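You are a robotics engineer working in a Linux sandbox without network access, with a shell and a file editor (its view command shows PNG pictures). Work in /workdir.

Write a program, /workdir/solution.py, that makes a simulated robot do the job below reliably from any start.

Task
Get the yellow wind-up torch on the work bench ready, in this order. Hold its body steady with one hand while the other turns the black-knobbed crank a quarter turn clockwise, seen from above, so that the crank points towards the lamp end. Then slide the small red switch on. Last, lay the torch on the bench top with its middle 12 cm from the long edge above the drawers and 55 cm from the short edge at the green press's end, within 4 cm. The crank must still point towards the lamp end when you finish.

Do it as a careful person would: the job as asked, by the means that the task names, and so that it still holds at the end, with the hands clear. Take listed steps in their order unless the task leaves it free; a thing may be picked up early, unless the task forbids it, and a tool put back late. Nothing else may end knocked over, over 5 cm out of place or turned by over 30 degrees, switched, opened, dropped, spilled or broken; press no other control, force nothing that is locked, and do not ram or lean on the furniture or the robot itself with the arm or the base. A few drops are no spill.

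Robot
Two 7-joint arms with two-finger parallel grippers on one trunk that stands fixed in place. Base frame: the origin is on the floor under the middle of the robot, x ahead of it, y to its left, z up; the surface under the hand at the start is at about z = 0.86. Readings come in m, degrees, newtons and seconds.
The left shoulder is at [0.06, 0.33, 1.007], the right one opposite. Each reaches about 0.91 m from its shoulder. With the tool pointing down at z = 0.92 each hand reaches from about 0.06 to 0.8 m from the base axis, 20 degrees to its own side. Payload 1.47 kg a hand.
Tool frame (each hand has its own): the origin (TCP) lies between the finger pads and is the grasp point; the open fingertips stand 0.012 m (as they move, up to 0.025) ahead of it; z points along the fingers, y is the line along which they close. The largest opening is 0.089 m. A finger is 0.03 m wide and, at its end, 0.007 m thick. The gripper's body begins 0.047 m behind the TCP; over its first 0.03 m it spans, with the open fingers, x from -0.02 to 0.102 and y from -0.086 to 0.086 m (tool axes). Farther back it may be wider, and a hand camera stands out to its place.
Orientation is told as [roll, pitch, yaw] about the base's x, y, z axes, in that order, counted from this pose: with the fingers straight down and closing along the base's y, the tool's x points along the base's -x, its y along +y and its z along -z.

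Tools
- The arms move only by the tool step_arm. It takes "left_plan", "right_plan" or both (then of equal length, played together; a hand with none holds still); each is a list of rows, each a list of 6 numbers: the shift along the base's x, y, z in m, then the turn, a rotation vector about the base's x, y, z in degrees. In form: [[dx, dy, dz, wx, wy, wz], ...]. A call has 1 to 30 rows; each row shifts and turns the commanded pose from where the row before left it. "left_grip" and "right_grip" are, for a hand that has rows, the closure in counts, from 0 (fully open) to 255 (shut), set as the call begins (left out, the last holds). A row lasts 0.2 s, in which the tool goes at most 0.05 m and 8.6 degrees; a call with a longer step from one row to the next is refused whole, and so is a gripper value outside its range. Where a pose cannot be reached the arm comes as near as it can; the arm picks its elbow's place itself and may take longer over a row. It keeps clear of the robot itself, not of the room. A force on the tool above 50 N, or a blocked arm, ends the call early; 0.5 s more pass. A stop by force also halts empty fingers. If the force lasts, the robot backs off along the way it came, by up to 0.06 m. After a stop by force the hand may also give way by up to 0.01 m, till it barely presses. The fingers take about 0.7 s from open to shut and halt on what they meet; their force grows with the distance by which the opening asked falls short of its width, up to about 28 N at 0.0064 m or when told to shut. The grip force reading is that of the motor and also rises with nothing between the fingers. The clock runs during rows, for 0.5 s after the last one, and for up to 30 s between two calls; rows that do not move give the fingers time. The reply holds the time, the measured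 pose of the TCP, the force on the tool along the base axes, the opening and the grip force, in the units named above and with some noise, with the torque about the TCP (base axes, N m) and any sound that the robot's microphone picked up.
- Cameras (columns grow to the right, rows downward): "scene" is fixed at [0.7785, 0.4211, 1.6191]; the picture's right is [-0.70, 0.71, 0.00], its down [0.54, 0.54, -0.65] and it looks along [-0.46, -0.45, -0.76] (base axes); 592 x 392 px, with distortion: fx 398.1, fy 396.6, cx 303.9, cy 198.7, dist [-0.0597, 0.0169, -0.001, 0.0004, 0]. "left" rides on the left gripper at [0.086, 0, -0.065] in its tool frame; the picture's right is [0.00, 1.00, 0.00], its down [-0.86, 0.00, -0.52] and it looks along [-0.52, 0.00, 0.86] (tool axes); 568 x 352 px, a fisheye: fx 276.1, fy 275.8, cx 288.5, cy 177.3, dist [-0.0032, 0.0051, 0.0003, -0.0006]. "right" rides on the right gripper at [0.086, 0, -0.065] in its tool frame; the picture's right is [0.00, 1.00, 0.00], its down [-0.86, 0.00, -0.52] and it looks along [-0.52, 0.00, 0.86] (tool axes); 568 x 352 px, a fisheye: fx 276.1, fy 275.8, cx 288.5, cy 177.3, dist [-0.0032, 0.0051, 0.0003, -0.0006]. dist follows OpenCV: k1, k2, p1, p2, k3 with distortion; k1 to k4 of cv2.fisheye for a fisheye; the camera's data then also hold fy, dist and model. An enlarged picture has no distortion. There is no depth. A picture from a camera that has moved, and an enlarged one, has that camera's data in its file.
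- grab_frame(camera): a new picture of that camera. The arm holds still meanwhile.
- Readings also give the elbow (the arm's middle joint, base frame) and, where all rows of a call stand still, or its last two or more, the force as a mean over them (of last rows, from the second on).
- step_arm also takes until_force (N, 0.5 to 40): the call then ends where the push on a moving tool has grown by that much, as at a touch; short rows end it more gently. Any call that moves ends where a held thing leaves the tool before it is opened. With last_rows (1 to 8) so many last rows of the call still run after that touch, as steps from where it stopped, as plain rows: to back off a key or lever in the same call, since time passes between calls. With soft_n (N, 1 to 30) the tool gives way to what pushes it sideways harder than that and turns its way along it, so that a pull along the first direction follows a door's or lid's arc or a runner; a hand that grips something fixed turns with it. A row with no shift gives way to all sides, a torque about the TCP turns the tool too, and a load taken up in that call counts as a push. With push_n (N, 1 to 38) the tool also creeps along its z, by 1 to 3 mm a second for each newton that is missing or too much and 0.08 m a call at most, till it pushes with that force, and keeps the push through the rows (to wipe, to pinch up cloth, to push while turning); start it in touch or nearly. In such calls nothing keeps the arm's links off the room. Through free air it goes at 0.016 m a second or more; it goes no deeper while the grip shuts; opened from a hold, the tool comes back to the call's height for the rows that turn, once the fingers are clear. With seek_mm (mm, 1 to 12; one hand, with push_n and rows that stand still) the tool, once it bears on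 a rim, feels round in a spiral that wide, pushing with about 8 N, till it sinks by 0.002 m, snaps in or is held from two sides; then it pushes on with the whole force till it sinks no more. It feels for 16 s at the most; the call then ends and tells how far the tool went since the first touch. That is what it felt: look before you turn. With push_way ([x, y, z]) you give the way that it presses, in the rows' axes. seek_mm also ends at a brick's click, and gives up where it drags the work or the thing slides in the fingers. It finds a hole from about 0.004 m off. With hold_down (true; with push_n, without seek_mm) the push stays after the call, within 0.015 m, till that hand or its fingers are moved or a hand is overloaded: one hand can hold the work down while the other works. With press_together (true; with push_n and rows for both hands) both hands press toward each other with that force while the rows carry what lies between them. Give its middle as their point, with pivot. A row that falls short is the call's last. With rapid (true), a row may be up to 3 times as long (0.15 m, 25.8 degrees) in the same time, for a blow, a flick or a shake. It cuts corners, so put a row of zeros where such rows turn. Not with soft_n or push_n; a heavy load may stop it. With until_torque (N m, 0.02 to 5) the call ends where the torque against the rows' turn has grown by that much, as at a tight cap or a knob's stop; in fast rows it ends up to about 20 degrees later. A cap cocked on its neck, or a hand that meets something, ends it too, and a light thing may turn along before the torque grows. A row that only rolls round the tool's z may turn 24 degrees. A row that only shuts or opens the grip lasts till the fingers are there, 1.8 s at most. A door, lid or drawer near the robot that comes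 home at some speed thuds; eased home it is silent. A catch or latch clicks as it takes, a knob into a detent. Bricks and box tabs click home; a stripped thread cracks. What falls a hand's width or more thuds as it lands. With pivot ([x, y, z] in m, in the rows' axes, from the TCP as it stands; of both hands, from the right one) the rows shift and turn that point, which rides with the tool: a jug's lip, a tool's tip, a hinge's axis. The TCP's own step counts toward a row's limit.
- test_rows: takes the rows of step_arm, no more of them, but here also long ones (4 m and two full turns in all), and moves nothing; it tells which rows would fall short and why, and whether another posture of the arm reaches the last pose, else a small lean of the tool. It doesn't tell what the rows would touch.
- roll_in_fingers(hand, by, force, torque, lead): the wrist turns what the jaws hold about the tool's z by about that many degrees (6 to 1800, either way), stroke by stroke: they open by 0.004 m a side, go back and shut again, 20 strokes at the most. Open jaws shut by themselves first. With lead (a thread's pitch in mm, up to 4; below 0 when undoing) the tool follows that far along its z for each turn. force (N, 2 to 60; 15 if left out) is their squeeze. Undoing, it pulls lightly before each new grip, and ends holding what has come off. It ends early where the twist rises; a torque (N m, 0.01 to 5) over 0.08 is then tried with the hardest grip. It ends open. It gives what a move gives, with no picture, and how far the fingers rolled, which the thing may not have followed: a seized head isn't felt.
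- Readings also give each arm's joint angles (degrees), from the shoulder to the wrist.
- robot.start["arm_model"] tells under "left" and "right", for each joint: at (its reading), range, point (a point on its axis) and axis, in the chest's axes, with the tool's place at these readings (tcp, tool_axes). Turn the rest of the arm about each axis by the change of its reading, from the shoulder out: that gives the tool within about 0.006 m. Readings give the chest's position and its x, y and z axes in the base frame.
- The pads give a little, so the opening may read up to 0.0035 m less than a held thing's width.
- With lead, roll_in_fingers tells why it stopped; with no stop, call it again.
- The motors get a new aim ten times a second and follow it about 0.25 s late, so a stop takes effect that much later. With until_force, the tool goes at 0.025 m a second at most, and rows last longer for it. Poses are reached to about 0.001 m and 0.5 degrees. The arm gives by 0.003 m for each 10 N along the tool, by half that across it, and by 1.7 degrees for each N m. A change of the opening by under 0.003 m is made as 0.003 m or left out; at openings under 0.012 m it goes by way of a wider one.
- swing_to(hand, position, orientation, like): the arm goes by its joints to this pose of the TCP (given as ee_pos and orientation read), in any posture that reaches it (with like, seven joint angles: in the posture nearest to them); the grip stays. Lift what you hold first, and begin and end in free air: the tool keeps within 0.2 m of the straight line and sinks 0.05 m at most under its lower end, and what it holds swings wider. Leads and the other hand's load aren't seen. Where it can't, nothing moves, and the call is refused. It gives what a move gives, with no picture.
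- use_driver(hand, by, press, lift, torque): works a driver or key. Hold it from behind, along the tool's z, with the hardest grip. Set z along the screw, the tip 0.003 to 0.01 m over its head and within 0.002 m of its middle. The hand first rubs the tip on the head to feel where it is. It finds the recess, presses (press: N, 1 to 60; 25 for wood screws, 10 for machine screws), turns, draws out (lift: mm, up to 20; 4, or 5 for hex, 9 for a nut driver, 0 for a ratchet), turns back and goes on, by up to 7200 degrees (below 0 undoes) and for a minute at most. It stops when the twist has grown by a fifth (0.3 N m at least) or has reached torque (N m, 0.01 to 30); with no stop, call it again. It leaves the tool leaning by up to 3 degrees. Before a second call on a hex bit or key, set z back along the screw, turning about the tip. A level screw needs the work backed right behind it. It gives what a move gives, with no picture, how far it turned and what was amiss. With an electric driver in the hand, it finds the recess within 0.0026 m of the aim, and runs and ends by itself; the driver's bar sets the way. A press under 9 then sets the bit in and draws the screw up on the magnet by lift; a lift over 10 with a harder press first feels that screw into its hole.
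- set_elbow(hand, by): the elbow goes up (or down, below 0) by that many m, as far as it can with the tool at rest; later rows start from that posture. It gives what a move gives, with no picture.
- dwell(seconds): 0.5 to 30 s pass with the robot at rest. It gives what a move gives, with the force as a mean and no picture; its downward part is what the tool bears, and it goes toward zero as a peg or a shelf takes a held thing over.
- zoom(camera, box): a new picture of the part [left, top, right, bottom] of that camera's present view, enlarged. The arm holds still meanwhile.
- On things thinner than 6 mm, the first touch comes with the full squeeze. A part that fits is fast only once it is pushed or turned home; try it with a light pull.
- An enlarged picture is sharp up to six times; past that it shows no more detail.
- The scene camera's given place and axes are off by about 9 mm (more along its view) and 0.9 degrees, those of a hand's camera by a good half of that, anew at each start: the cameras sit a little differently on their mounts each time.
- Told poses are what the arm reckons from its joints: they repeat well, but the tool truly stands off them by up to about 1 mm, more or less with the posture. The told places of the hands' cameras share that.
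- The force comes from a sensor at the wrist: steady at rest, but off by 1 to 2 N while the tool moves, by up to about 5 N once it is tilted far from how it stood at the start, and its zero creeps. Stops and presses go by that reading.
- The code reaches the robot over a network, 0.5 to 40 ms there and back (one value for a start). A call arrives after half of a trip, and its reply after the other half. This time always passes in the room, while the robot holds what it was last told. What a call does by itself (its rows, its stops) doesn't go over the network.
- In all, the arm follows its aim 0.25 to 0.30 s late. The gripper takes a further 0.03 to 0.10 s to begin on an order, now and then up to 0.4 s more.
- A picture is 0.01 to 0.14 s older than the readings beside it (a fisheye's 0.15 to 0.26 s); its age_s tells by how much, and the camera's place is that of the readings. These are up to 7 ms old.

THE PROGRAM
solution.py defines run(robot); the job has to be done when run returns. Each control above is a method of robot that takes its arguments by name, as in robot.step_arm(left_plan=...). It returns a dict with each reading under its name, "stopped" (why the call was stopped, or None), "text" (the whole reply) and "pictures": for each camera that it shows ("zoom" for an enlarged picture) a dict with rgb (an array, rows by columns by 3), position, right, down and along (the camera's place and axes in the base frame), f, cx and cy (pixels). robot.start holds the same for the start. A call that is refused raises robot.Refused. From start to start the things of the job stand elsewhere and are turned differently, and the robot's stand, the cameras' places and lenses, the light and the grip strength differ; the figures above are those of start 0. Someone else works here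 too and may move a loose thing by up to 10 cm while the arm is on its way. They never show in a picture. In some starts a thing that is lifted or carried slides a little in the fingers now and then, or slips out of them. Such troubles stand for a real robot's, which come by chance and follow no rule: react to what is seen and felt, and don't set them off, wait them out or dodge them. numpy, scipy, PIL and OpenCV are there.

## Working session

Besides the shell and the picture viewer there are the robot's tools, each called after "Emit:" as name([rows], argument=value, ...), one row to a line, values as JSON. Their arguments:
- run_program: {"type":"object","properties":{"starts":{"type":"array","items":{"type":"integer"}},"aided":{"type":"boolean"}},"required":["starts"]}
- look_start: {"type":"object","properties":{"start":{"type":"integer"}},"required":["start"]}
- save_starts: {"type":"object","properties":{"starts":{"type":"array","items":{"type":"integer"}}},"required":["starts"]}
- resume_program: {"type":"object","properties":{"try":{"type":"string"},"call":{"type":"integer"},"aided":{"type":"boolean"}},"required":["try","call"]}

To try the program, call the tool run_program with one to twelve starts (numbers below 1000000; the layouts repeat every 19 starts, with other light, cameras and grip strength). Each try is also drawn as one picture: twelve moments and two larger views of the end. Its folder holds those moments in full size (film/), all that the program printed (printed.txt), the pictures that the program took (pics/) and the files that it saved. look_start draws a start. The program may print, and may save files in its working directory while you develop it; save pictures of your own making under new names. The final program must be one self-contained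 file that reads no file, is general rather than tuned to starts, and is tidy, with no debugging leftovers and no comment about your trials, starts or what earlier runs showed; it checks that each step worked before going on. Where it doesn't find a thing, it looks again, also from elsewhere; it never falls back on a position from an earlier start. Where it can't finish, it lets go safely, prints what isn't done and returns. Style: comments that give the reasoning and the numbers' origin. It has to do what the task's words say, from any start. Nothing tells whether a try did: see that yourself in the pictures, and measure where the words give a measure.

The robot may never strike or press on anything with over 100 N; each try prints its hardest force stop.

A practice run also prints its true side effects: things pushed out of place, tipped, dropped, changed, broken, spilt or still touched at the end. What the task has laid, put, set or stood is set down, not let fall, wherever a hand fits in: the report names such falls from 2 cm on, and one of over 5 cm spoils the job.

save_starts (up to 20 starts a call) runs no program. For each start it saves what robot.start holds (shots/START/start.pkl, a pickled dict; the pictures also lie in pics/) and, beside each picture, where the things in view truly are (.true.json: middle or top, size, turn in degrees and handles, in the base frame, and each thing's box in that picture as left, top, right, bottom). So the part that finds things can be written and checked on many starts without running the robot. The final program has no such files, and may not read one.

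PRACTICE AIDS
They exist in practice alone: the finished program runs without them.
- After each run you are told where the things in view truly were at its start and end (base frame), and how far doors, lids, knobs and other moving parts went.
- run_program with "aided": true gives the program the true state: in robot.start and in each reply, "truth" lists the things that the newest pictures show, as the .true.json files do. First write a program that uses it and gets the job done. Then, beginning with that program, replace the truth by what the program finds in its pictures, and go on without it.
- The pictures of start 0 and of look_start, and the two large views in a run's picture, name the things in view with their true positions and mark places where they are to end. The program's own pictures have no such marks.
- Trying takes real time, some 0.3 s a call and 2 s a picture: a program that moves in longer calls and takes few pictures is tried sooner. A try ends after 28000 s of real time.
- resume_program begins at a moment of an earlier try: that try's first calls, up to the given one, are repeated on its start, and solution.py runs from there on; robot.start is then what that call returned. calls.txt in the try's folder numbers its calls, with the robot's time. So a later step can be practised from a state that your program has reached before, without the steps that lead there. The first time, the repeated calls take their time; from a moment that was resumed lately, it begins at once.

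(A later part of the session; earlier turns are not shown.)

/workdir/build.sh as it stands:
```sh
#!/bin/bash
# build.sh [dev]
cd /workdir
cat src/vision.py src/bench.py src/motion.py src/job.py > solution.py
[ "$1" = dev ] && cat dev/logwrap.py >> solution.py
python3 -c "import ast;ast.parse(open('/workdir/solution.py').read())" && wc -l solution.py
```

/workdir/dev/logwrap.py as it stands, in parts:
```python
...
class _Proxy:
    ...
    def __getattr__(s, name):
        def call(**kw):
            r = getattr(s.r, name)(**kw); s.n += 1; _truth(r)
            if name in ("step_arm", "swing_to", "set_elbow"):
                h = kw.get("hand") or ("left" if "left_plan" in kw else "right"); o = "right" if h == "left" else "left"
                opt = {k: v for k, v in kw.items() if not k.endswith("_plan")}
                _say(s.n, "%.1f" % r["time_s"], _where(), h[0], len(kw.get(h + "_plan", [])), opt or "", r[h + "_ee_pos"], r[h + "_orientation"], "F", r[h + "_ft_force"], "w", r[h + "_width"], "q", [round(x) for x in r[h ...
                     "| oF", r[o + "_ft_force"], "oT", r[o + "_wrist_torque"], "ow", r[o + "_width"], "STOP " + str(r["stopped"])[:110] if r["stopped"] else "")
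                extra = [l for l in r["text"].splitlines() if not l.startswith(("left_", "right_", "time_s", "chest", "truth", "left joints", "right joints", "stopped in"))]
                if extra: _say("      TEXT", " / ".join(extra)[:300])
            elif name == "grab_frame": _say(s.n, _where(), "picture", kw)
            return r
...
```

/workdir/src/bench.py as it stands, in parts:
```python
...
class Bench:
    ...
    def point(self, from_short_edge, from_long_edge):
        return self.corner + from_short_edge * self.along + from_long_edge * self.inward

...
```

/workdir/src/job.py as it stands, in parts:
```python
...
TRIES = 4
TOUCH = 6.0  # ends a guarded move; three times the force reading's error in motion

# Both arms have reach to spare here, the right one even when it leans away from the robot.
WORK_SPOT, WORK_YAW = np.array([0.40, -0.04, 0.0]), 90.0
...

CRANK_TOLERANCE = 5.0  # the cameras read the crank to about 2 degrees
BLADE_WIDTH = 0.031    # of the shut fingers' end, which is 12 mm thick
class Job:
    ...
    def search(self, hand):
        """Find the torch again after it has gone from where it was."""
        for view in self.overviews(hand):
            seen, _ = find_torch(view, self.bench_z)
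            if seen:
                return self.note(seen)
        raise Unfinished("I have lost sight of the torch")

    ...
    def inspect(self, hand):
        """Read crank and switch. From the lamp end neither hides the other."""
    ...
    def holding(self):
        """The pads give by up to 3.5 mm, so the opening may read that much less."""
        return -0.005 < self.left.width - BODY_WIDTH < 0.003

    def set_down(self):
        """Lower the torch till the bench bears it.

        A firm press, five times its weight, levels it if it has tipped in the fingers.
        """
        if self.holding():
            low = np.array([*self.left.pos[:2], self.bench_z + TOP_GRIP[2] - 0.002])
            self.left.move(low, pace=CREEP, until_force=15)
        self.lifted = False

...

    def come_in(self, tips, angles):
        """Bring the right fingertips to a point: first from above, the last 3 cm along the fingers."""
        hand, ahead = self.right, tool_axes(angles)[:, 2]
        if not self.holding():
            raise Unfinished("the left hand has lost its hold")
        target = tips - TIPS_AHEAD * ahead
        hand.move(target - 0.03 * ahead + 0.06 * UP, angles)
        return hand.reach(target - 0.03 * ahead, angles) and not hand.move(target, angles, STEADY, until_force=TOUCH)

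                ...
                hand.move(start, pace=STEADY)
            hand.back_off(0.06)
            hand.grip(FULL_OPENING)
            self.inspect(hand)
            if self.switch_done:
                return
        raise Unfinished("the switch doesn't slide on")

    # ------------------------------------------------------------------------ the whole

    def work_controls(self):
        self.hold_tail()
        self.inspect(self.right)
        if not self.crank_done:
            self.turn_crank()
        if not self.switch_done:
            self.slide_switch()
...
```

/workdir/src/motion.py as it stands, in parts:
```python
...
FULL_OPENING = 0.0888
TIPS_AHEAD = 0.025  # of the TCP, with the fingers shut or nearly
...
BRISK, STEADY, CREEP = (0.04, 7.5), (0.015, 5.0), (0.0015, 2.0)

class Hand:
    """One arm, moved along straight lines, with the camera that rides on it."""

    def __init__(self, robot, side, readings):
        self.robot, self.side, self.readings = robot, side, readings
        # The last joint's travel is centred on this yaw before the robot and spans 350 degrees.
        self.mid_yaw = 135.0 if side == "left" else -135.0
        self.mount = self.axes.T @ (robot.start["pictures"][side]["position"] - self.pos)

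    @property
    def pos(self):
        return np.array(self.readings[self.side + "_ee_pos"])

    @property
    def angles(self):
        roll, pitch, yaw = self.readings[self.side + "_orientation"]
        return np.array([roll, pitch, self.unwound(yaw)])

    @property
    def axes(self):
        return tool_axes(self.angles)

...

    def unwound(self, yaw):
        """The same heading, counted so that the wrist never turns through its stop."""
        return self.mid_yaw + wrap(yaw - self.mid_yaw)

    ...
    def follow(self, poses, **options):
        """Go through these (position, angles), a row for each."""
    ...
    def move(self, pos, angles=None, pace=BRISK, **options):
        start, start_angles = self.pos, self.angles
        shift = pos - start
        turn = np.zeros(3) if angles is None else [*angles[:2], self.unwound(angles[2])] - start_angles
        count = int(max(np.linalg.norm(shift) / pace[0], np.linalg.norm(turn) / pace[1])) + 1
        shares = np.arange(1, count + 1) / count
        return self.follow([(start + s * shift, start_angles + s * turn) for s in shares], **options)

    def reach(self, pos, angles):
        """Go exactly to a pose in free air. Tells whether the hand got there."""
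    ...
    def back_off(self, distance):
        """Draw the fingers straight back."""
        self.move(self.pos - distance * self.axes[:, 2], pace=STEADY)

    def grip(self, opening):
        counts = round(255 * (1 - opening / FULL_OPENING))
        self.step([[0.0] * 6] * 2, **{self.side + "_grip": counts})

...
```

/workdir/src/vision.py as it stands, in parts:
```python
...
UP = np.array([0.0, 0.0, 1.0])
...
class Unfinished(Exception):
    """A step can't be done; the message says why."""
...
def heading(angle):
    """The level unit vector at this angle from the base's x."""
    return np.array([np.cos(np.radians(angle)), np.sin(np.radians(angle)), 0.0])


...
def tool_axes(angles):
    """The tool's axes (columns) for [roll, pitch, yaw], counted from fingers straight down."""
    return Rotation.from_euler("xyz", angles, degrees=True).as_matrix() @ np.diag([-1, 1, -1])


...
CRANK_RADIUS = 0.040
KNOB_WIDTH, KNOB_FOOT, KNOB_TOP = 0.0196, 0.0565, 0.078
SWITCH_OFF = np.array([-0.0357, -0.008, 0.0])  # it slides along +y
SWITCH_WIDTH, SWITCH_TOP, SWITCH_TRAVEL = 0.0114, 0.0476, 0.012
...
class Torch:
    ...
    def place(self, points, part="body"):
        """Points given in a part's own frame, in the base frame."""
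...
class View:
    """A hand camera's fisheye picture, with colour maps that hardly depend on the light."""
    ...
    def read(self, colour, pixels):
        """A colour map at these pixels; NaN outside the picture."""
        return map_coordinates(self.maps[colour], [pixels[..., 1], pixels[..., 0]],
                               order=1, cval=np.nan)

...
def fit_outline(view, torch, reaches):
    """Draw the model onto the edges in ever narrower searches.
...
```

```bash
cd /workdir && grep -E "turn_crank|SEEN" runs/008_start5/log.txt | grep -vE "picture|back_off|glance|reach" | tail -32 | cut -c1-270; echo;  grep -E "turn_crank|SEEN" runs/008_start9/log.txt | grep -vE "picture|back_off|glance|reach" | tail -30 | head -16 | cut -c1-270
```

```text
56 91.2 work_controls/turn_crank/grip r 2 {'right_grip': 153} [0.4133, -0.0768, 1.0223] [-0.2, -10.1, 90.2] F [0.0, 0.1, 0.3] w 0.0359 q [8, -14, 21, 123, 15, 66, 113] | oF [-0.3, 0.5, 0.2] oT [0.02, -0.03, 0.12] ow 0.0521 
57 94.4 work_controls/turn_crank/come_in/move r 13  [0.477, -0.0266, 1.0325] [0.0, -24.8, 179.7] F [-0.2, 0.2, 0.0] w 0.0359 q [15, 29, 22, 68, 4, 105, 37] | oF [-0.8, -0.6, 0.4] oT [0.12, -0.14, 0.11] ow 0.0521 
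59 97.1 work_controls/turn_crank/come_in/move r 3 {'until_force': 6.0} [0.4643, -0.0263, 0.9452] [0.1, -24.9, -180.0] F [-0.1, 0.4, 0.2] w 0.0359 q [14, 27, 22, 86, 4, 90, 34] | oF [0.1, 0.5, -0.1] oT [0.0, -0.02, 0.05] ow 0.0521 
60 98.5 work_controls/turn_crank/grip r 2 {'right_grip': 255} [0.4643, -0.0263, 0.9453] [0.1, -24.9, -180.0] F [0.1, 0.4, 0.4] w 0.02 q [14, 27, 22, 86, 4, 90, 34] | oF [-0.5, 0.3, 0.0] oT [-0.06, -0.14, 0.13] ow 0.0521 
61 103.9 work_controls/turn_crank r 24  [0.4151, -0.0777, 0.9455] [-0.5, -25.2, 87.5] F [5.2, -0.3, 0.1] w 0.0197 q [8, -14, 18, 139, 37, 47, 95] | oF [-5.8, 1.1, 0.1] oT [-0.12, -0.26, -0.46] ow 0.0521 
62 105.9 work_controls/turn_crank/grip r 2 {'right_grip': 153} [0.416, -0.0781, 0.9457] [-0.5, -25.2, 87.7] F [-0.1, 0.1, 0.2] w 0.0356 q [8, -13, 18, 139, 37, 47, 95] | oF [-0.2, 0.4, 0.2] oT [0.0, -0.11, 0.14] ow 0.0521 
64 108.5 work_controls/turn_crank/grip r 2 {'right_grip': 0} [0.4104, -0.0932, 0.9816] [-0.2, -25.2, 87.5] F [-0.2, 0.2, 0.2] w 0.0883 q [7, -18, 16, 137, 35, 54, 96] | oF [-0.4, 0.1, 0.1] oT [0.0, -0.09, 0.09] ow 0.0521 
      SEEN [ 0.413  -0.0534  0.8594] yaw 89.6 crank 11.4 slide 0.1 {'body': 0.96, 'lamp': 0.43, 'switch': 1.0, 'knob': 1.0} TRUE [0.413, -0.055, 0.883] 90.0 78.2 0.0
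68 112.4 work_controls/turn_crank/grip r 2 {'right_grip': 153} [0.4131, -0.0749, 1.023] [0.1, -10.2, 89.6] F [-0.1, 0.1, 0.0] w 0.0356 q [6, -14, 24, 122, 16, 66, 113] | oF [-0.5, 0.4, 0.1] oT [0.01, -0.09, 0.09] ow 0.0521 
69 113.6 work_controls/turn_crank/come_in/move r 3  [0.4257, -0.088, 1.0323] [-0.3, -24.9, 101.3] F [0.1, 0.2, -0.2] w 0.0356 q [6, -13, 14, 123, 30, 68, 88] | oF [-0.6, 0.4, 0.2] oT [0.02, -0.1, 0.1] ow 0.0521 
71 116.3 work_controls/turn_crank/come_in/move r 2 {'until_force': 6.0} [0.4234, -0.0745, 0.9449] [0.3, -24.9, 101.0] F [-0.1, 0.1, 0.2] w 0.0356 q [8, -7, 17, 132, 33, 54, 84] | oF [-0.2, -0.1, 0.1] oT [0.01, -0.08, 0.07] ow 0.0521 
72 117.7 work_controls/turn_crank/grip r 2 {'right_grip': 255} [0.4235, -0.0745, 0.9449] [0.2, -24.9, 101.0] F [0.3, 0.2, 0.3] w 0.02 q [8, -7, 17, 132, 33, 54, 84] | oF [-0.7, -0.2, -0.1] oT [-0.01, -0.09, 0.06] ow 0.0521 
73 119.2 work_controls/turn_crank r 4  [0.4122, -0.0773, 0.945] [-0.3, -25.1, 87.8] F [4.4, 1.5, 0.3] w 0.0197 q [8, -14, 18, 139, 37, 47, 95] | oF [-5.0, -1.9, -0.2] oT [-0.06, -0.27, -0.39] ow 0.0521 
74 120.8 work_controls/turn_crank/grip r 2 {'right_grip': 153} [0.4119, -0.0771, 0.9451] [-0.3, -25.1, 87.9] F [0.1, 0.1, 0.3] w 0.0359 q [8, -14, 18, 139, 37, 47, 95] | oF [-0.4, 0.2, 0.0] oT [0.0, -0.11, 0.15] ow 0.0521 
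76 123.3 work_controls/turn_crank/grip r 2 {'right_grip': 0} [0.4102, -0.0935, 0.9816] [-0.3, -25.1, 87.9] F [-0.3, 0.2, -0.1] w 0.0883 q [7, -18, 16, 137, 35, 54, 96] | oF [-0.6, -0.1, -0.1] oT [0.0, -0.08, 0.09] ow 0.0521 
      SEEN [ 0.4134 -0.0532  0.8594] yaw 89.7 crank 8.0 slide -0.1 {'body': 0.96, 'lamp': 0.43, 'switch': 1.0, 'knob': 1.0} TRUE [0.413, -0.055, 0.883] 90.0 81.6 0.0
80 127.4 work_controls/turn_crank/grip r 2 {'right_grip': 153} [0.4132, -0.0757, 1.0234] [0.1, -9.8, 89.0] F [-0.2, 0.0, -0.2] w 0.0351 q [5, -14, 24, 122, 16, 66, 114] | oF [-0.7, 0.1, -0.1] oT [0.0, -0.09, 0.1] ow 0.0521 
81 128.5 work_controls/turn_crank/come_in/move r 3  [0.4221, -0.0881, 1.0325] [-0.3, -25.2, 98.3] F [0.2, 0.2, -0.1] w 0.0351 q [6, -15, 15, 125, 31, 67, 90] | oF [-0.7, 0.2, -0.1] oT [-0.01, -0.09, 0.11] ow 0.0521 
83 131.2 work_controls/turn_crank/come_in/move r 2 {'until_force': 6.0} [0.4201, -0.0755, 0.9448] [0.3, -24.9, 97.5] F [-0.3, 0.0, 0.3] w 0.0351 q [7, -9, 18, 134, 34, 53, 87] | oF [-0.3, -0.2, -0.1] oT [0.01, -0.07, 0.08] ow 0.0521 
84 132.4 work_controls/turn_crank/grip r 2 {'right_grip': 255} [0.4205, -0.0759, 0.9446] [0.1, -25.0, 97.7] F [0.1, -1.3, 0.3] w 0.02 q [7, -9, 17, 134, 34, 52, 86] | oF [-0.5, 1.4, -0.1] oT [-0.05, -0.03, 0.07] ow 0.0521 
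85 133.8 work_controls/turn_crank r 4  [0.4131, -0.0767, 0.9458] [-0.2, -24.9, 88.0] F [4.1, 0.2, 0.0] w 0.0197 q [8, -14, 19, 139, 36, 48, 95] | oF [-4.8, -0.1, 0.6] oT [-0.19, -0.3, -0.41] ow 0.0521 
86 135.6 work_controls/turn_crank/grip r 2 {'right_grip': 153} [0.4127, -0.0766, 0.9455] [-0.3, -24.9, 88.2] F [0.0, 0.0, 0.3] w 0.0359 q [8, -14, 19, 139, 36, 48, 95] | oF [-0.5, 0.3, -0.1] oT [-0.02, -0.12, 0.16] ow 0.0521 
88 138.1 work_controls/turn_crank/grip r 2 {'right_grip': 0} [0.4114, -0.0934, 0.9819] [0.1, -25.1, 87.5] F [-0.1, 0.1, 0.1] w 0.0888 q [6, -18, 17, 137, 35, 55, 96] | oF [-0.9, 0.2, -0.1] oT [-0.01, -0.1, 0.11] ow 0.0521 
      SEEN [ 0.4132 -0.0534  0.8588] yaw 89.7 crank 8.3 slide -0.2 {'body': 1.0, 'lamp': 0.43, 'switch': 1.0, 'knob': 1.0} TRUE [0.413, -0.055, 0.883] 90.0 81.6 0.0
92 141.9 work_controls/turn_crank/grip r 2 {'right_grip': 153} [0.4132, -0.0749, 1.0232] [-0.1, -10.1, 89.6] F [-0.4, 0.1, 0.1] w 0.0356 q [4, -14, 25, 122, 16, 66, 113] | oF [-0.7, 0.4, 0.0] oT [-0.02, -0.1, 0.11] ow 0.0521 
93 143.1 work_controls/turn_crank/come_in/move r 3  [0.4225, -0.0879, 1.0324] [-0.4, -24.9, 98.5] F [-0.3, 0.1, 0.3] w 0.0356 q [5, -15, 15, 125, 31, 67, 90] | oF [-0.8, 0.2, -0.2] oT [-0.01, -0.11, 0.14] ow 0.0521 
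95 145.9 work_controls/turn_crank/come_in/move r 2 {'until_force': 6.0} [0.4207, -0.0756, 0.945] [-0.1, -24.9, 97.9] F [-0.2, 0.1, 0.5] w 0.0356 q [7, -9, 18, 134, 34, 52, 86] | oF [-1.1, 0.3, -0.2] oT [-0.04, -0.11, 0.13] ow 0.0521 
96 147.0 work_controls/turn_crank/grip r 2 {'right_grip': 255} [0.4208, -0.0756, 0.9451] [-0.2, -24.8, 97.9] F [0.3, 0.1, 0.6] w 0.02 q [7, -9, 18, 134, 34, 52, 86] | oF [-1.2, 0.0, 0.1] oT [0.04, -0.11, 0.1] ow 0.0521 
97 148.4 work_controls/turn_crank r 4  [0.4125, -0.077, 0.9453] [-0.3, -25.3, 88.2] F [4.5, 1.1, 0.2] w 0.0197 q [7, -14, 19, 139, 37, 48, 94] | oF [-5.3, -0.9, 0.0] oT [0.0, -0.27, -0.42] ow 0.0521 
98 150.1 work_controls/turn_crank/grip r 2 {'right_grip': 153} [0.4125, -0.0773, 0.9452] [-0.2, -25.3, 88.3] F [-0.3, 0.1, 0.1] w 0.0359 q [7, -14, 19, 139, 37, 48, 94] | oF [-0.5, 0.5, 0.3] oT [0.03, -0.11, 0.16] ow 0.0521 
100 152.6 work_controls/turn_crank/grip r 2 {'right_grip': 0} [0.4108, -0.0942, 0.9813] [-0.3, -25.3, 88.3] F [-0.2, 0.2, 0.3] w 0.0883 q [6, -18, 17, 137, 35, 55, 95] | oF [-0.9, 0.5, 0.5] oT [0.03, -0.09, 0.11] ow 0.0521 
      SEEN [ 0.4133 -0.0537  0.8599] yaw 89.8 crank 7.8 slide -0.1 {'body': 0.98, 'lamp': 0.43, 'switch': 1.0, 'knob': 1.0} TRUE [0.413, -0.055, 0.883] 90.0 82.0 0.0

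58 91.8 work_controls/turn_crank/come_in/move r 3 {'until_force': 6.0} [0.4509, -0.0032, 0.9454] [0.3, -24.9, 177.4] F [0.0, 0.1, 0.0] w 0.036 q [21, 26, 16, 86, 8, 88, 37] | oF [0.2, 0.5, -0.4] oT [-0.03, 0.03, 0.0] ow 0.052 
59 93.2 work_controls/turn_crank/grip r 2 {'right_grip': 255} [0.451, -0.0036, 0.9443] [0.1, -25.1, 177.5] F [-0.3, 0.1, 0.1] w 0.02 q [21, 26, 16, 86, 8, 88, 37] | oF [-0.5, -0.5, -0.5] oT [0.03, -0.02, -0.05] ow 0.052 
60 98.3 work_controls/turn_crank r 23  [0.4018, -0.053, 0.9451] [-0.2, -24.9, 87.6] F [5.8, 0.5, 0.0] w 0.0195 q [17, -13, 14, 139, 35, 44, 100] | oF [-4.7, 0.1, 2.4] oT [-0.05, -0.16, -0.53] ow 0.052 
61 100.8 work_controls/turn_crank/grip r 2 {'right_grip': 153} [0.404, -0.0526, 0.9447] [-0.1, -25.0, 87.7] F [0.6, 0.2, 0.2] w 0.0355 q [17, -12, 14, 139, 35, 44, 100] | oF [0.1, 1.1, 1.1] oT [0.1, 0.03, 0.05] ow 0.052 
63 103.2 work_controls/turn_crank/grip r 2 {'right_grip': 0} [0.3989, -0.0688, 0.9818] [-0.2, -25.0, 87.7] F [0.7, 0.3, -0.3] w 0.0885 q [16, -18, 12, 137, 33, 52, 101] | oF [-0.5, -0.8, 2.6] oT [0.12, 0.04, 0.04] ow 0.052 
      SEEN [ 0.4008 -0.029   0.86  ] yaw 89.7 crank 10.5 slide 0.0 {'body': 1.0, 'lamp': 0.43, 'switch': 0.75, 'knob': 1.0} TRUE [0.4, -0.029, 0.883] 90.0 79.0 0.0
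67 107.1 work_controls/turn_crank/grip r 2 {'right_grip': 153} [0.4006, -0.0503, 1.0226] [0.2, -9.9, 89.9] F [0.2, 0.4, -0.2] w 0.0352 q [14, -12, 20, 122, 14, 65, 118] | oF [0.0, 0.5, 0.7] oT [-0.03, 0.02, 0.07] ow 0.052 
68 108.3 work_controls/turn_crank/come_in/move r 3  [0.4121, -0.0636, 1.0335] [0.0, -25.2, 100.4] F [0.6, 0.6, 0.2] w 0.0352 q [14, -14, 10, 124, 30, 66, 93] | oF [0.1, 1.0, 0.8] oT [-0.1, 0.04, 0.04] ow 0.052 
70 110.9 work_controls/turn_crank/come_in/move r 2 {'until_force': 6.0} [0.4101, -0.0515, 0.9451] [0.0, -24.6, 100.3] F [0.1, -0.1, -0.2] w 0.0352 q [16, -8, 13, 133, 33, 51, 88] | oF [0.5, -1.0, 2.5] oT [0.15, -0.16, 0.0] ow 0.052 
71 112.1 work_controls/turn_crank/grip r 2 {'right_grip': 255} [0.4103, -0.0515, 0.9452] [-0.1, -24.6, 100.3] F [1.4, 0.6, -0.1] w 0.0195 q [16, -8, 13, 133, 33, 51, 88] | oF [-0.2, 0.1, 1.6] oT [0.26, -0.31, -0.04] ow 0.052 
72 113.4 work_controls/turn_crank r 4  [0.4007, -0.0526, 0.9451] [-0.2, -25.3, 87.5] F [4.3, -0.4, 0.1] w 0.0195 q [16, -13, 15, 139, 36, 44, 99] | oF [-4.3, -0.1, 2.8] oT [0.09, -0.06, -0.35] ow 0.052 
73 114.6 work_controls/turn_crank/grip r 2 {'right_grip': 153} [0.3989, -0.0524, 0.9451] [-0.2, -25.4, 87.5] F [0.4, 0.1, 0.1] w 0.036 q [16, -14, 15, 140, 36, 44, 99] | oF [0.7, 1.6, 2.4] oT [0.14, 0.14, -0.07] ow 0.052 
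75 117.1 work_controls/turn_crank/grip r 2 {'right_grip': 0} [0.3979, -0.0693, 0.9811] [0.1, -25.2, 87.3] F [0.6, 0.3, 0.1] w 0.0887 q [14, -18, 13, 138, 34, 52, 101] | oF [0.3, -1.0, 1.7] oT [0.13, -0.07, -0.07] ow 0.052 
      SEEN [ 0.401  -0.029   0.8603] yaw 89.6 crank 7.6 slide 0.0 {'body': 1.0, 'lamp': 0.43, 'switch': 0.75, 'knob': 1.0} TRUE [0.4, -0.029, 0.883] 90.0 82.0 0.0
79 121.2 work_controls/turn_crank/grip r 2 {'right_grip': 153} [0.4012, -0.0502, 1.0232] [-0.1, -9.9, 89.9] F [0.3, 0.3, 0.0] w 0.036 q [13, -13, 21, 122, 14, 65, 118] | oF [-0.4, 0.4, -0.2] oT [-0.03, 0.01, 0.03] ow 0.052 
80 122.3 work_controls/turn_crank/come_in/move r 3  [0.4085, -0.064, 1.0322] [0.0, -25.1, 96.9] F [0.4, 0.5, 0.0] w 0.036 q [13, -15, 12, 126, 30, 64, 96] | oF [0.0, 0.4, 0.1] oT [-0.04, 0.04, 0.01] ow 0.052 
```

```bash
cd /workdir && cat > dev/crankdata.py <<'E'
import re,sys,glob,numpy as np
for d in sorted(glob.glob(f'runs/{sys.argv[1]}_*')):
    L=open(d+'/log.txt').read().splitlines();out=[];pend=None
    for l in L:
        if re.search(r'turn_crank r ',l):
            v=[np.array(eval(x)) for x in re.findall(r'\[[^\]]*\]',l)]
            pend='F %.1f/%.1f oF %.1f oTz %.2f'%(v[2][0],v[2][1],v[4][0],v[5][2])
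        if 'SEEN' in l and pend:
            m=re.search(r'crank (\S+)',l);t=l.split()[-2] if 'TRUE' in l else '?'
            out.append(f'{pend} -> seen {m.group(1)} true {t}');pend=None
    print(d[5:],' | '.join(out[:3]))
    for l in L:
        if re.search(r'slide_switch/move.*until',l):
            v=[np.array(eval(x)) for x in re.findall(r'\[[^\]]*\]',l)]
            print('      switch',v[0],'F',v[2],'oT',v[5],'STOP' if 'STOP' in l else '')
        if 'TEXT' in l: print(l[:200])
E
python3 dev/crankdata.py 008; grep -h CARRIED runs/008_*/log.txt | sed -E "s/.*'centre': (\[[^]]*\]).*'yaw': ([^,]*), 'tilt': ([^,]*), 'foot_top_z': (\[[^]]*\]).*/\1 \2 tilt \3 \4/" | sort | uniq -c | sort -k8 | awk '{print}' | tail -50 | cut -c1-100 | paste - - 
```

```text
008_start0 F 2.2/1.7 oF -2.0 oTz -0.16 -> seen 2.9 true 87.6
      switch [ 0.4161 -0.0807  0.9282] F [2.3 0.7 0.1] oT [ 0.12  0.   -0.26] 
      TEXT heard: click
008_start1 F 4.9/-0.4 oF -6.1 oTz -0.21 -> seen 10.9 true 79.3 | F 3.8/-0.5 oF -5.9 oTz -0.22 -> seen 7.9 true 82.5 | F 3.7/-0.6 oF -5.5 oTz -0.14 -> seen 7.5 true 82.8
008_start2 F 4.9/0.2 oF -4.7 oTz -0.31 -> seen 8.8 true 81.1 | F 3.2/-1.2 oF -2.9 oTz -0.29 -> seen 6.3 true 83.3 | F 3.0/0.1 oF -3.0 oTz -0.27 -> seen 5.4 true 84.5
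      switch [ 0.4178 -0.0842  0.9292] F [ 8.1 -2.1 -0.2] oT [ 0.02 -0.09 -0.65] 
      switch [ 0.4137 -0.0833  0.9283] F [ 5.4 -1.8 -0.1] oT [ 0.03 -0.03 -0.42] 
      switch [ 0.412  -0.0841  0.9283] F [ 5.2 -1.4  0. ] oT [ 0.03  0.   -0.44] 
      switch [ 0.4108 -0.0838  0.9286] F [ 3.9 -1.4  0.1] oT [ 0.05 -0.01 -0.32] 
      TEXT heard: click
008_start3 F 4.3/0.4 oF -3.6 oTz -0.29 -> seen 8.2 true 82.5 | F 3.1/-0.2 oF -3.7 oTz -0.37 -> seen 5.7 true 84.8 | F 3.7/-0.6 oF -3.1 oTz -0.27 -> seen 4.9 true 85.6
      switch [ 0.4193 -0.0818  0.9293] F [3.8 0.4 0.2] oT [ 0.17 -0.03 -0.23] 
      switch [ 0.4147 -0.0827  0.9282] F [ 4.2 -0.6  0.3] oT [ 0.12 -0.07 -0.31] 
      TEXT heard: click
008_start4 F 5.3/-0.6 oF -4.8 oTz -0.57 -> seen 9.7 true 79.3 | F 4.2/-0.4 oF -3.8 oTz -0.48 -> seen 7.0 true 82.2 | F 3.9/0.2 oF -3.3 oTz -0.50 -> seen 6.0 true 83.2
      switch [ 0.4172 -0.0838  0.9285] F [1.7 0.2 0.3] oT [ 0.07  0.   -0.16] 
      TEXT heard: click
008_start5 F 5.2/-0.3 oF -5.8 oTz -0.46 -> seen 11.4 true 78.2 | F 4.4/1.5 oF -5.0 oTz -0.39 -> seen 8.0 true 81.6 | F 4.1/0.2 oF -4.8 oTz -0.41 -> seen 8.3 true 81.6
008_start6 F 3.9/0.4 oF -2.2 oTz -0.32 -> seen 4.4 true 85.3 | F 2.4/-1.7 oF -1.6 oTz -0.23 -> seen 2.5 true 87.3
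      switch [ 0.4187 -0.0845  0.9291] F [ 8.4 -2.8 -0.4] oT [ 0.02  0.01 -0.78] 
      switch [ 0.4141 -0.0842  0.9292] F [ 5.9 -1.9 -0.1] oT [-0.04  0.02 -0.51] 
      switch [ 0.4128 -0.0846  0.9288] F [ 5.7 -1.9 -0.2] oT [-0.04  0.07 -0.56] 
      switch [ 0.4107 -0.0847  0.9288] F [ 4.8 -1.3 -0.1] oT [-0.04  0.06 -0.43] 
      TEXT heard: click
008_start7 F 3.4/0.9 oF -3.6 oTz -0.22 -> seen 5.7 true 84.6 | F 1.4/-1.0 oF -2.3 oTz -0.21 -> seen 1.5 true 88.6
      switch [ 0.4378 -0.0869  0.9294] F [ 3.2 -1.3 -0.2] oT [-0.06 -0.07 -0.3 ] 
      switch [ 0.4348 -0.0865  0.9282] F [ 2.6 -0.4 -0.3] oT [ 0.   -0.02 -0.28] 
      TEXT heard: click
008_start8 F 4.5/0.2 oF -3.7 oTz -0.24 -> seen 4.6 true 85.4
      switch [ 0.4359 -0.1013  0.9288] F [ 2.8 -0.2 -0.6] oT [-0.09 -0.08 -0.21] 
      switch [ 0.4328 -0.1017  0.9283] F [ 4.4 -0.6 -0.7] oT [ 0.06 -0.07 -0.32] 
      TEXT heard: click
008_start9 F 5.8/0.5 oF -4.7 oTz -0.53 -> seen 10.5 true 79.0 | F 4.3/-0.4 oF -4.3 oTz -0.35 -> seen 7.6 true 82.0 | F 4.3/0.8 oF -3.5 oTz -0.43 -> seen 7.4 true 82.5
      1 [0.399, -0.029, 0.883] 90.0 tilt 0 [0.86, 0.907]	      1 [0.421, -0.043, 0.883] 90.0 tilt 0 [0.86, 0.907]
      1 [0.636, 0.211, 0.883] 45.0 tilt 0 [0.86, 0.907]	      1 [0.638, 0.203, 0.883] 45.0 tilt 0 [0.86, 0.907]
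      1 [0.64, 0.212, 0.883] 45.0 tilt 0 [0.86, 0.907]	      1 [0.4, -0.041, 0.887] 90.0 tilt 0 [0.864, 0.911]
      1 [0.401, -0.04, 0.897] 90.0 tilt 4 [0.869, 0.925]	      1 [0.412, -0.053, 0.897] 90.0 tilt 4 [0.869, 0.925]
      1 [0.643, 0.209, 0.896] 45.0 tilt 2 [0.87, 0.922]	      1 [0.643, 0.208, 0.897] 45.0 tilt 2 [0.871, 0.922]
      1 [0.647, 0.132, 0.899] 44.0 tilt 0 [0.875, 0.923]	      1 [0.647, 0.221, 0.9] 45.0 tilt 0 [0.876, 0.924]
      1 [0.4, -0.041, 0.9] 90.0 tilt 0 [0.877, 0.924]	      1 [0.645, 0.215, 0.901] 45.0 tilt 0 [0.877, 0.924]
      1 [0.645, 0.216, 0.901] 45.0 tilt 0 [0.877, 0.924]	      1 [0.646, 0.216, 0.901] 44.0 tilt 0 [0.877, 0.924]
      1 [0.647, 0.216, 0.901] 45.0 tilt 0 [0.877, 0.924]	      1 [0.648, 0.22, 0.901] 45.0 tilt 0 [0.877, 0.924]
      1 [0.4, -0.042, 0.901] 90.0 tilt 0 [0.877, 0.925]	      1 [0.401, -0.039, 0.901] 90.0 tilt 0 [0.877, 0.925]
      1 [0.401, -0.04, 0.901] 90.0 tilt 0 [0.877, 0.925]	      1 [0.612, 0.179, 0.901] 45.0 tilt 0 [0.877, 0.925]
      1 [0.648, 0.138, 0.901] 44.0 tilt 0 [0.878, 0.924]	      1 [0.399, -0.041, 0.901] 89.0 tilt 0 [0.878, 0.925]
      1 [0.4, -0.04, 0.901] 90.0 tilt 0 [0.878, 0.925]	      1 [0.4, -0.041, 0.901] 90.0 tilt 0 [0.878, 0.925]
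      1 [0.401, -0.04, 0.901] 90.0 tilt 0 [0.878, 0.925]	      1 [0.401, -0.04, 0.902] 90.0 tilt 1 [0.878, 0.925]
      1 [0.402, -0.04, 0.902] 90.0 tilt 0 [0.878, 0.925]	      1 [0.418, -0.061, 0.902] 90.0 tilt 0 [0.878, 0.925]
      1 [0.638, 0.213, 0.901] 45.0 tilt 0 [0.878, 0.925]	      1 [0.4, -0.04, 0.902] 90.0 tilt 1 [0.878, 0.926]
      1 [0.401, -0.04, 0.903] 90.0 tilt 0 [0.879, 0.926]	
```

```bash
cd /workdir && grep -nE "slide_switch/come_in/move.*until" runs/008_start6/log.txt | head -1 | cut -c1-200; grep -E "turn_crank r " runs/008_start5/log.txt | head -1 | cut -c1-100; sed -n '74,84p' runs/008_start6/calls.txt
cat src/vision.py src/bench.py src/motion.py > solution.py; cat >> solution.py <<'E'
def run(robot):
    np.set_printoptions(precision=4,suppress=True)
    r=robot.start
    def show(r):
        g=robot.grab_frame(camera='left');T={t['name']:t for t in g['truth']}
        p=g['pictures']['left'];v=View(p,p['position'])
        t,sh=fit_outline(v,Torch(np.array([*T['wind-up torch']['centre'][:2],0.86]),T['wind-up torch']['yaw'],90-T['torch crank']['now'],0.0),(8,5,3,1.5))
        print(r['right_ee_pos'],r['right_orientation'],'F',r['right_ft_force'],'L',r['left_ee_pos'],r['left_orientation'],r['left_wrist_torque'][2],r['left_width'],r['left_grasp_force'],'| T',T['wind-up torch']['centre'][:2],T['wind-up torch']['yaw'],'seen %.1f'%t.yaw,T['torch crank']['now'],T.get('torch switch',{}).get('now'),'click' in r['text'])
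    for k in range(16):
        r=robot.step_arm(right_plan=[[-0.001,0,0,0,0,0]]*2);show(r)
    r=robot.step_arm(right_plan=[[0.004,0,0,0,0,0]]*8);show(r)
E
```

```text
92:99 152.4 work_controls/slide_switch/come_in/move r 2 {'until_force': 6.0} [0.4346, -0.0829, 0.9285] [-15.1, 0.0, 179.9] F [0.3, -0.1, -0.1] w 0.0 q [30, -6, -1, 133, 18, 47, 17] | oF [0.7, -1.2, 0.
61 103.9 work_controls/turn_crank r 24  [0.4151, -0.0777, 0.9455] [-0.5, -25.2, 87.5] F [5.2, -0.3, 
74 111.4 s dwell
75 111.4 s grab_frame
76 112.6 s step_arm
77 116.7 s step_arm
78 117.7 s dwell
79 117.7 s grab_frame
80 119.2 s step_arm
81 123.5 s step_arm
82 124.5 s dwell
83 124.5 s grab_frame
84 126.3 s step_arm
```

Emit:
resume_program(try="008_start6", call=99, aided=true)

```text
start 6: the program ran to its end; ended at 172 s after 34 calls; force stops 0; side effects: torch is still touched; picture: runs/009_start6/film.png
truly, at the start (base frame, m): wind-up torch middle [0.431, -0.032, 0.883], turned -86.0 degrees; torch crank middle [0.407, -0.061, 0.917], turned to 0.0 degrees (shut 0.0, open 360.0); torch switch middle [0.421, 0.003, 0.904], slid to -0.0 (shut 0.0, open 0.012); bench top top [0.958, 0.527, 0.86], turned 45.0 degrees
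truly, at the end (base frame, m): wind-up torch middle [0.4, -0.041, 0.883], turned 90.0 degrees; torch crank middle [0.402, -0.04, 0.917], turned to 85.1 degrees (shut 0.0, open 360.0); torch switch middle [0.396, -0.077, 0.904], slid to 0.012 (shut 0.0, open 0.012); soap scrap middle [0.721, 0.0, 0.868], turned 37.0 degrees; kitchen scale tare button middle [0.593, -0.388, 0.879], slid to -0.0 (shut 0.0, open 0.002); soap scrap middle [0.757, 0.035, 0.868], turned 45.0 degrees; soap scrap dish middle [0.757, 0.035, 0.867], turned -132.0 degrees; soap scrap middle [0.792, 0.071, 0.868], turned 53.0 degrees; kitchen scale middle [0.693, -0.41, 0.869], turned -135.0 degrees; press ram middle [0.838, -0.216, 1.039], slid to -0.0 (shut 0.0, open 0.08); tape cassette middle [0.873, -0.004, 0.87], turned -135.0 degrees
truly, parts that move: torch crank turns from 0 (shut) to 360 (open) degrees: 0 at the start, -0.1 to 85.3 on the way, 85.1 at the end; torch switch slides from 0 (shut) to 12 (open) mm: -0 at the start, -0 to 12 on the way, 12 at the end; kitchen scale tare button slides from 0 (shut) to 2 (open) mm: -0 at the start, -0 to -0 on the way, -0 at the end; bench far right top drawer slides from 0 (shut) to 347 (open) mm: 0 at the start, 0 to 0 on the way, 0 at the end; press ram slides from 0 (shut) to 80 (open) mm: -0 at the start, -0 to -0 on the way, -0 at the end; bench far right second drawer slides from 0 (shut) to 347 (open) mm: 0 at the start, 0 to 0 on the way, 0 at the end
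.083, 0.9286] [-15.1, 0.1, 179.8] F [1.9, -0.8, 0.0] L [0.3999, 0.0154, 0.8914] [0.2, 59.9, 89.6] -0.13 0.052 23.2 | T [0.399, -0.041] 90.0 seen 89.4 85.3 0.0 False
[0.4257, -0.0833, 0.929] [-15.1, 0.2, 179.8] F [3.3, -0.8, -0.2] L [0.3992, 0.015, 0.8912] [0.0, 59.9, 89.1] -0.24 0.052 22.8 | T [0.398, -0.042] 89.0 seen 89.0 85.3 0.0 False
[0.4246, -0.0834, 0.929] [-15.1, 0.3, 179.7] F [4.5, -1.6, -0.3] L [0.3987, 0.015, 0.8914] [-0.2, 59.9, 88.7] -0.37 0.052 22.6 | T [0.397, -0.042] 89.0 seen 88.8 85.3 0.0001 False
[0.4232, -0.0838, 0.929] [-15.1, 0.4, 179.7] F [5.2, -1.4, -0.2] L [0.3978, 0.0144, 0.8913] [-0.1, 59.9, 88.6] -0.42 0.052 23.9 | T [0.396, -0.042] 89.0 seen 88.6 85.3 0.0001 False
[0.4219, -0.0837, 0.9291] [-15.1, 0.5, 179.6] F [6.4, -2.3, -0.3] L [0.397, 0.0146, 0.8914] [-0.1, 59.9, 88.4] -0.57 0.052 22.5 | T [0.395, -0.042] 89.0 seen 88.3 85.3 0.0001 False
[0.4208, -0.084, 0.9292] [-15.1, 0.6, 179.6] F [7.5, -2.1, -0.2] L [0.3962, 0.0142, 0.8915] [-0.1, 59.9, 88.1] -0.67 0.052 22.2 | T [0.394, -0.042] 88.0 seen 88.1 85.3 0.0002 False
[0.419, -0.0844, 0.9289] [-15.1, 0.6, 179.5] F [8.7, -2.8, -0.5] L [0.3952, 0.014, 0.8913] [-0.2, 59.9, 87.8] -0.77 0.052 22.8 | T [0.393, -0.043] 88.0 seen 87.8 85.3 0.0004 False
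[0.4156, -0.0839, 0.9288] [-15.1, 0.4, 179.7] F [5.5, -1.8, -0.4] L [0.3968, 0.0143, 0.8914] [0.1, 59.9, 88.6] -0.56 0.052 22.9 | T [0.395, -0.042] 89.0 seen 88.2 85.3 0.0063 False
[0.4136, -0.0836, 0.9289] [-15.1, 0.4, 179.7] F [5.7, -2.0, -0.2] L [0.3972, 0.0144, 0.8914] [0.0, 59.9, 88.6] -0.51 0.052 23.0 | T [0.395, -0.042] 89.0 seen 88.3 85.3 0.0091 False
[0.4108, -0.0838, 0.929] [-15.1, 0.4, 179.7] F [5.4, -1.3, -0.2] L [0.3978, 0.0145, 0.8913] [-0.2, 60.0, 88.5] -0.52 0.052 22.6 | T [0.396, -0.042] 89.0 seen 88.3 85.1 0.012 True
[0.4097, -0.0835, 0.929] [-15.1, 0.5, 179.6] F [6.1, -2.7, 0.0] L [0.3968, 0.0147, 0.8912] [0.0, 59.9, 88.4] -0.64 0.052 22.8 | T [0.395, -0.042] 88.0 seen 88.1 85.1 0.012 False
[0.4078, -0.0841, 0.9289] [-15.1, 0.6, 179.6] F [8.2, -1.8, -0.3] L [0.3956, 0.0137, 0.8914] [-0.1, 60.0, 88.0] -0.79 0.052 23.1 | T [0.393, -0.043] 88.0 seen 87.7 85.1 0.012 False
[0.4068, -0.0839, 0.9291] [-15.1, 0.6, 179.5] F [8.9, -3.7, -0.4] L [0.3947, 0.014, 0.8914] [-0.1, 60.0, 87.8] -0.84 0.052 22.9 | T [0.392, -0.043] 88.0 seen 87.5 85.1 0.012 False
[0.4348, -0.0831, 0.9286] [-15.1, 0.0, 179.9] F [0.0, -0.3, -0.2] L [0.4009, 0.0156, 0.8913] [0.1, 60.0, 89.8] 0.0 0.052 22.7 | T [0.4, -0.041] 90.0 seen 89.2 85.1 0.012 False
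```

```bash
cd /workdir && python3 - <<'E'
s=open('src/job.py').read()
a=s.index('    def come_in(self'); b=s.index('    # ------------------------------------------------------------------------ the whole')
s=s[:a]+'''    def come_in(self, pos, angles):
        """Bring the right hand to a pose on the torch: from above, the last 3 cm along its fingers."""
        if not self.holding():
            raise Unfinished("the left hand has lost its hold")
        hand, outside = self.right, pos - 0.03 * tool_axes(angles)[:, 2]
        hand.move(outside + 0.06 * UP, angles)
        return hand.reach(outside, angles) and not hand.move(pos, angles, STEADY, until_force=TOUCH)

    def on_knob(self, crank):
        """The pose for the knob at this crank angle: pads across its way, 6 mm over the arm.

        The hand leans 25 degrees away from the axle, clear of the left hand's camera.
        """
        tips = replace(self.torch, crank=crank).place([CRANK_RADIUS, 0, KNOB_FOOT + 0.006], "knob")
        return tips_at(tips, [0, -25, self.torch.yaw + crank])

    def lead_knob(self):
        """Take the gripped knob round the axle till the crank points at the lamp."""
        left, right = self.left, self.right
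        end_from_left = left.axes.T @ (self.on_knob(0)[0] - left.pos)
        arc = np.linspace(self.torch.crank, 0, int(abs(self.torch.crank) / 4) + 2)[1:]
        if right.follow([self.on_knob(crank) for crank in arc]):
            return
        # Together the arms give by over 1 mm for each newton of drag, which is some 10 degrees
        # of the crank. Their readings show it, so the knob is led on by what is missing.
        way = heading(self.torch.yaw + 90)
        for _ in range(3):
            missing = (left.pos + left.axes @ end_from_left - right.pos) @ way
            if abs(missing) < 0.0007 or right.move(right.pos + missing * way, pace=CREEP):
                return

    def turn_crank(self):
        hand = self.right
        loose = KNOB_WIDTH + 0.018  # opened no wider, the fingers stay clear of the left ones
        for _ in range(TRIES):
            if not -30 < self.torch.crank < 105:
                raise Unfinished("the crank stands where the hand can't take it")
            hand.grip(loose)
            if self.come_in(*self.on_knob(self.torch.crank)):
                hand.grip(0)
                if abs(hand.width - KNOB_WIDTH) < 0.005:
                    self.lead_knob()
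                hand.grip(loose)
            hand.back_off(0.04)
            hand.grip(FULL_OPENING)
            self.inspect(hand)
            if abs(self.torch.crank) < CRANK_TOLERANCE / 2:
                break
        if not self.crank_done:
            raise Unfinished("the crank doesn't come to point at the lamp")

    def push_switch(self, distance):
        """Push so far, then on by the arms' give: till the switch has clicked or the push is firm."""
        hand, way = self.right, heading(self.torch.yaw + 90)
        start, at_rest = hand.pos, hand.force
        hand.move(start + distance * way, pace=CREEP, until_force=FIRM)
        for _ in range(10):
            clicked = "click" in hand.readings["text"]
            if np.linalg.norm(hand.force - at_rest) > FIRM or hand.move(hand.pos + 0.002 * way, pace=CREEP) or clicked:
                break
        hand.move(start, pace=STEADY)

    def slide_switch(self):
        """Push the switch with the narrow side of the shut fingers, between lamp and knob."""
        hand, run_up = self.right, 0.006
        for _ in range(TRIES):
            # Leaning 15 degrees towards the lamp keeps the fingers' thicker part off the knob;
            # their lowest corner is then 2.5 mm over the body and 5 mm under the switch's top.
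            behind = SWITCH_WIDTH / 2 + run_up + BLADE_WIDTH / 2
            tips = self.torch.place(SWITCH_OFF + [0, -behind, SWITCH_TOP - 0.0033])
            hand.grip(0)
            if self.come_in(*tips_at(tips, [-15, 0, self.torch.yaw + 90])):
                self.push_switch(run_up + SWITCH_TRAVEL)
            hand.back_off(0.06)
            hand.grip(FULL_OPENING)
            self.inspect(hand)
            if self.switch_done:
                return
        raise Unfinished("the switch doesn't slide on")

'''+s[b:]
s=s.replace('''TOUCH = 6.0  # ends a guarded move; three times the force reading's error in motion
''','''TOUCH = 6.0  # ends a guarded move; three times the force reading's error in motion
FIRM = 15.0  # the most that is put on the torch; 9 cm from the left hand it nears what that holds
''')
s=s.replace('CRANK_TOLERANCE = 5.0  # the cameras read the crank to about 2 degrees','CRANK_TOLERANCE = 7.0  # the knob is then 5 mm off the middle line; the cameras read it to 1.5 mm')
s=s.replace('pace=CREEP, until_force=15)','pace=CREEP, until_force=FIRM)').replace("A firm press, five times its weight, levels it","A firm press levels it")
open('src/job.py','w').write(s)
s=open('src/motion.py').read()
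s=s.replace('''    def unwound(self, yaw):''','''    @property
    def force(self):
        return np.array(self.readings[self.side + "_ft_force"])

    def unwound(self, yaw):''')
s=s.replace('''class Hand:''','''def tips_at(point, angles):
    """The pose that puts the nearly shut fingers' tips at a point."""
    return point - TIPS_AHEAD * tool_axes(angles)[:, 2], angles


class Hand:''')
open('src/motion.py','w').write(s)
s=open('dev/logwrap.py').read()
s=s.replace('''"| oF", r[o + "_ft_force"]''','''"| oF", r[o + "_ft_force"]''')
open('dev/logwrap.py','w').write(s)
E
cat > dev/report.py <<'E'
"""One line for each try of a batch, from its log."""
import re,sys,glob,numpy as np
for d in sorted(glob.glob(f'runs/{sys.argv[1]}_*'),key=lambda d:int(d.split('start')[1])):
    L=open(d+'/log.txt').read().splitlines()
    n=lambda p:sum(bool(re.search(p,l)) for l in L)
    cr=[];pend=False;F=0;Fs=0
    for l in L:
        v=re.findall(r'\[[^\]]*\]',l)
        if 'lead_knob' in l: pend=True;F=max(F,np.linalg.norm(eval(v[2])))
        if 'push_switch' in l: Fs=max(Fs,np.linalg.norm(eval(v[2])))
        if 'SEEN' in l and pend: cr.append(re.search(r'crank (\S+)',l).group(1));pend=False
    tail=[l for l in L if re.search(r'hold_tail/grasp/grip',l)]
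    q=re.search(r'q (\[[^\]]*\])',tail[0]).group(1) if tail else ''
    stops=[re.sub(r'.*?\d (\S+) .*STOP (.*)',r'\1: \2',l)[-150:] for l in L if 'STOP' in l]
    print(d[5:],'grasps',n(r'carry/grasp/grip.*255'),'tail',n(r'hold_tail/grasp/grip.*255'),'search',n(r'search/overviews/look'and r'overviews/look picture'),'cal',n(r'calibrate/observe/glance/look picture'),'crank',cr,'F %.1f'%F,'pushes',n('slide_switch/come_in/move.*until'),'F %.1f'%Fs,'insp',n('inspect/glance/look picture'),q)
    for s in stops: print('      ',s)
    for l in L:
        if 'TEXT' in l and 'heard: click'!=l.split('TEXT ')[1].strip(): print(l[:220])
E
./build.sh dev
```

```text
868 solution.py
```

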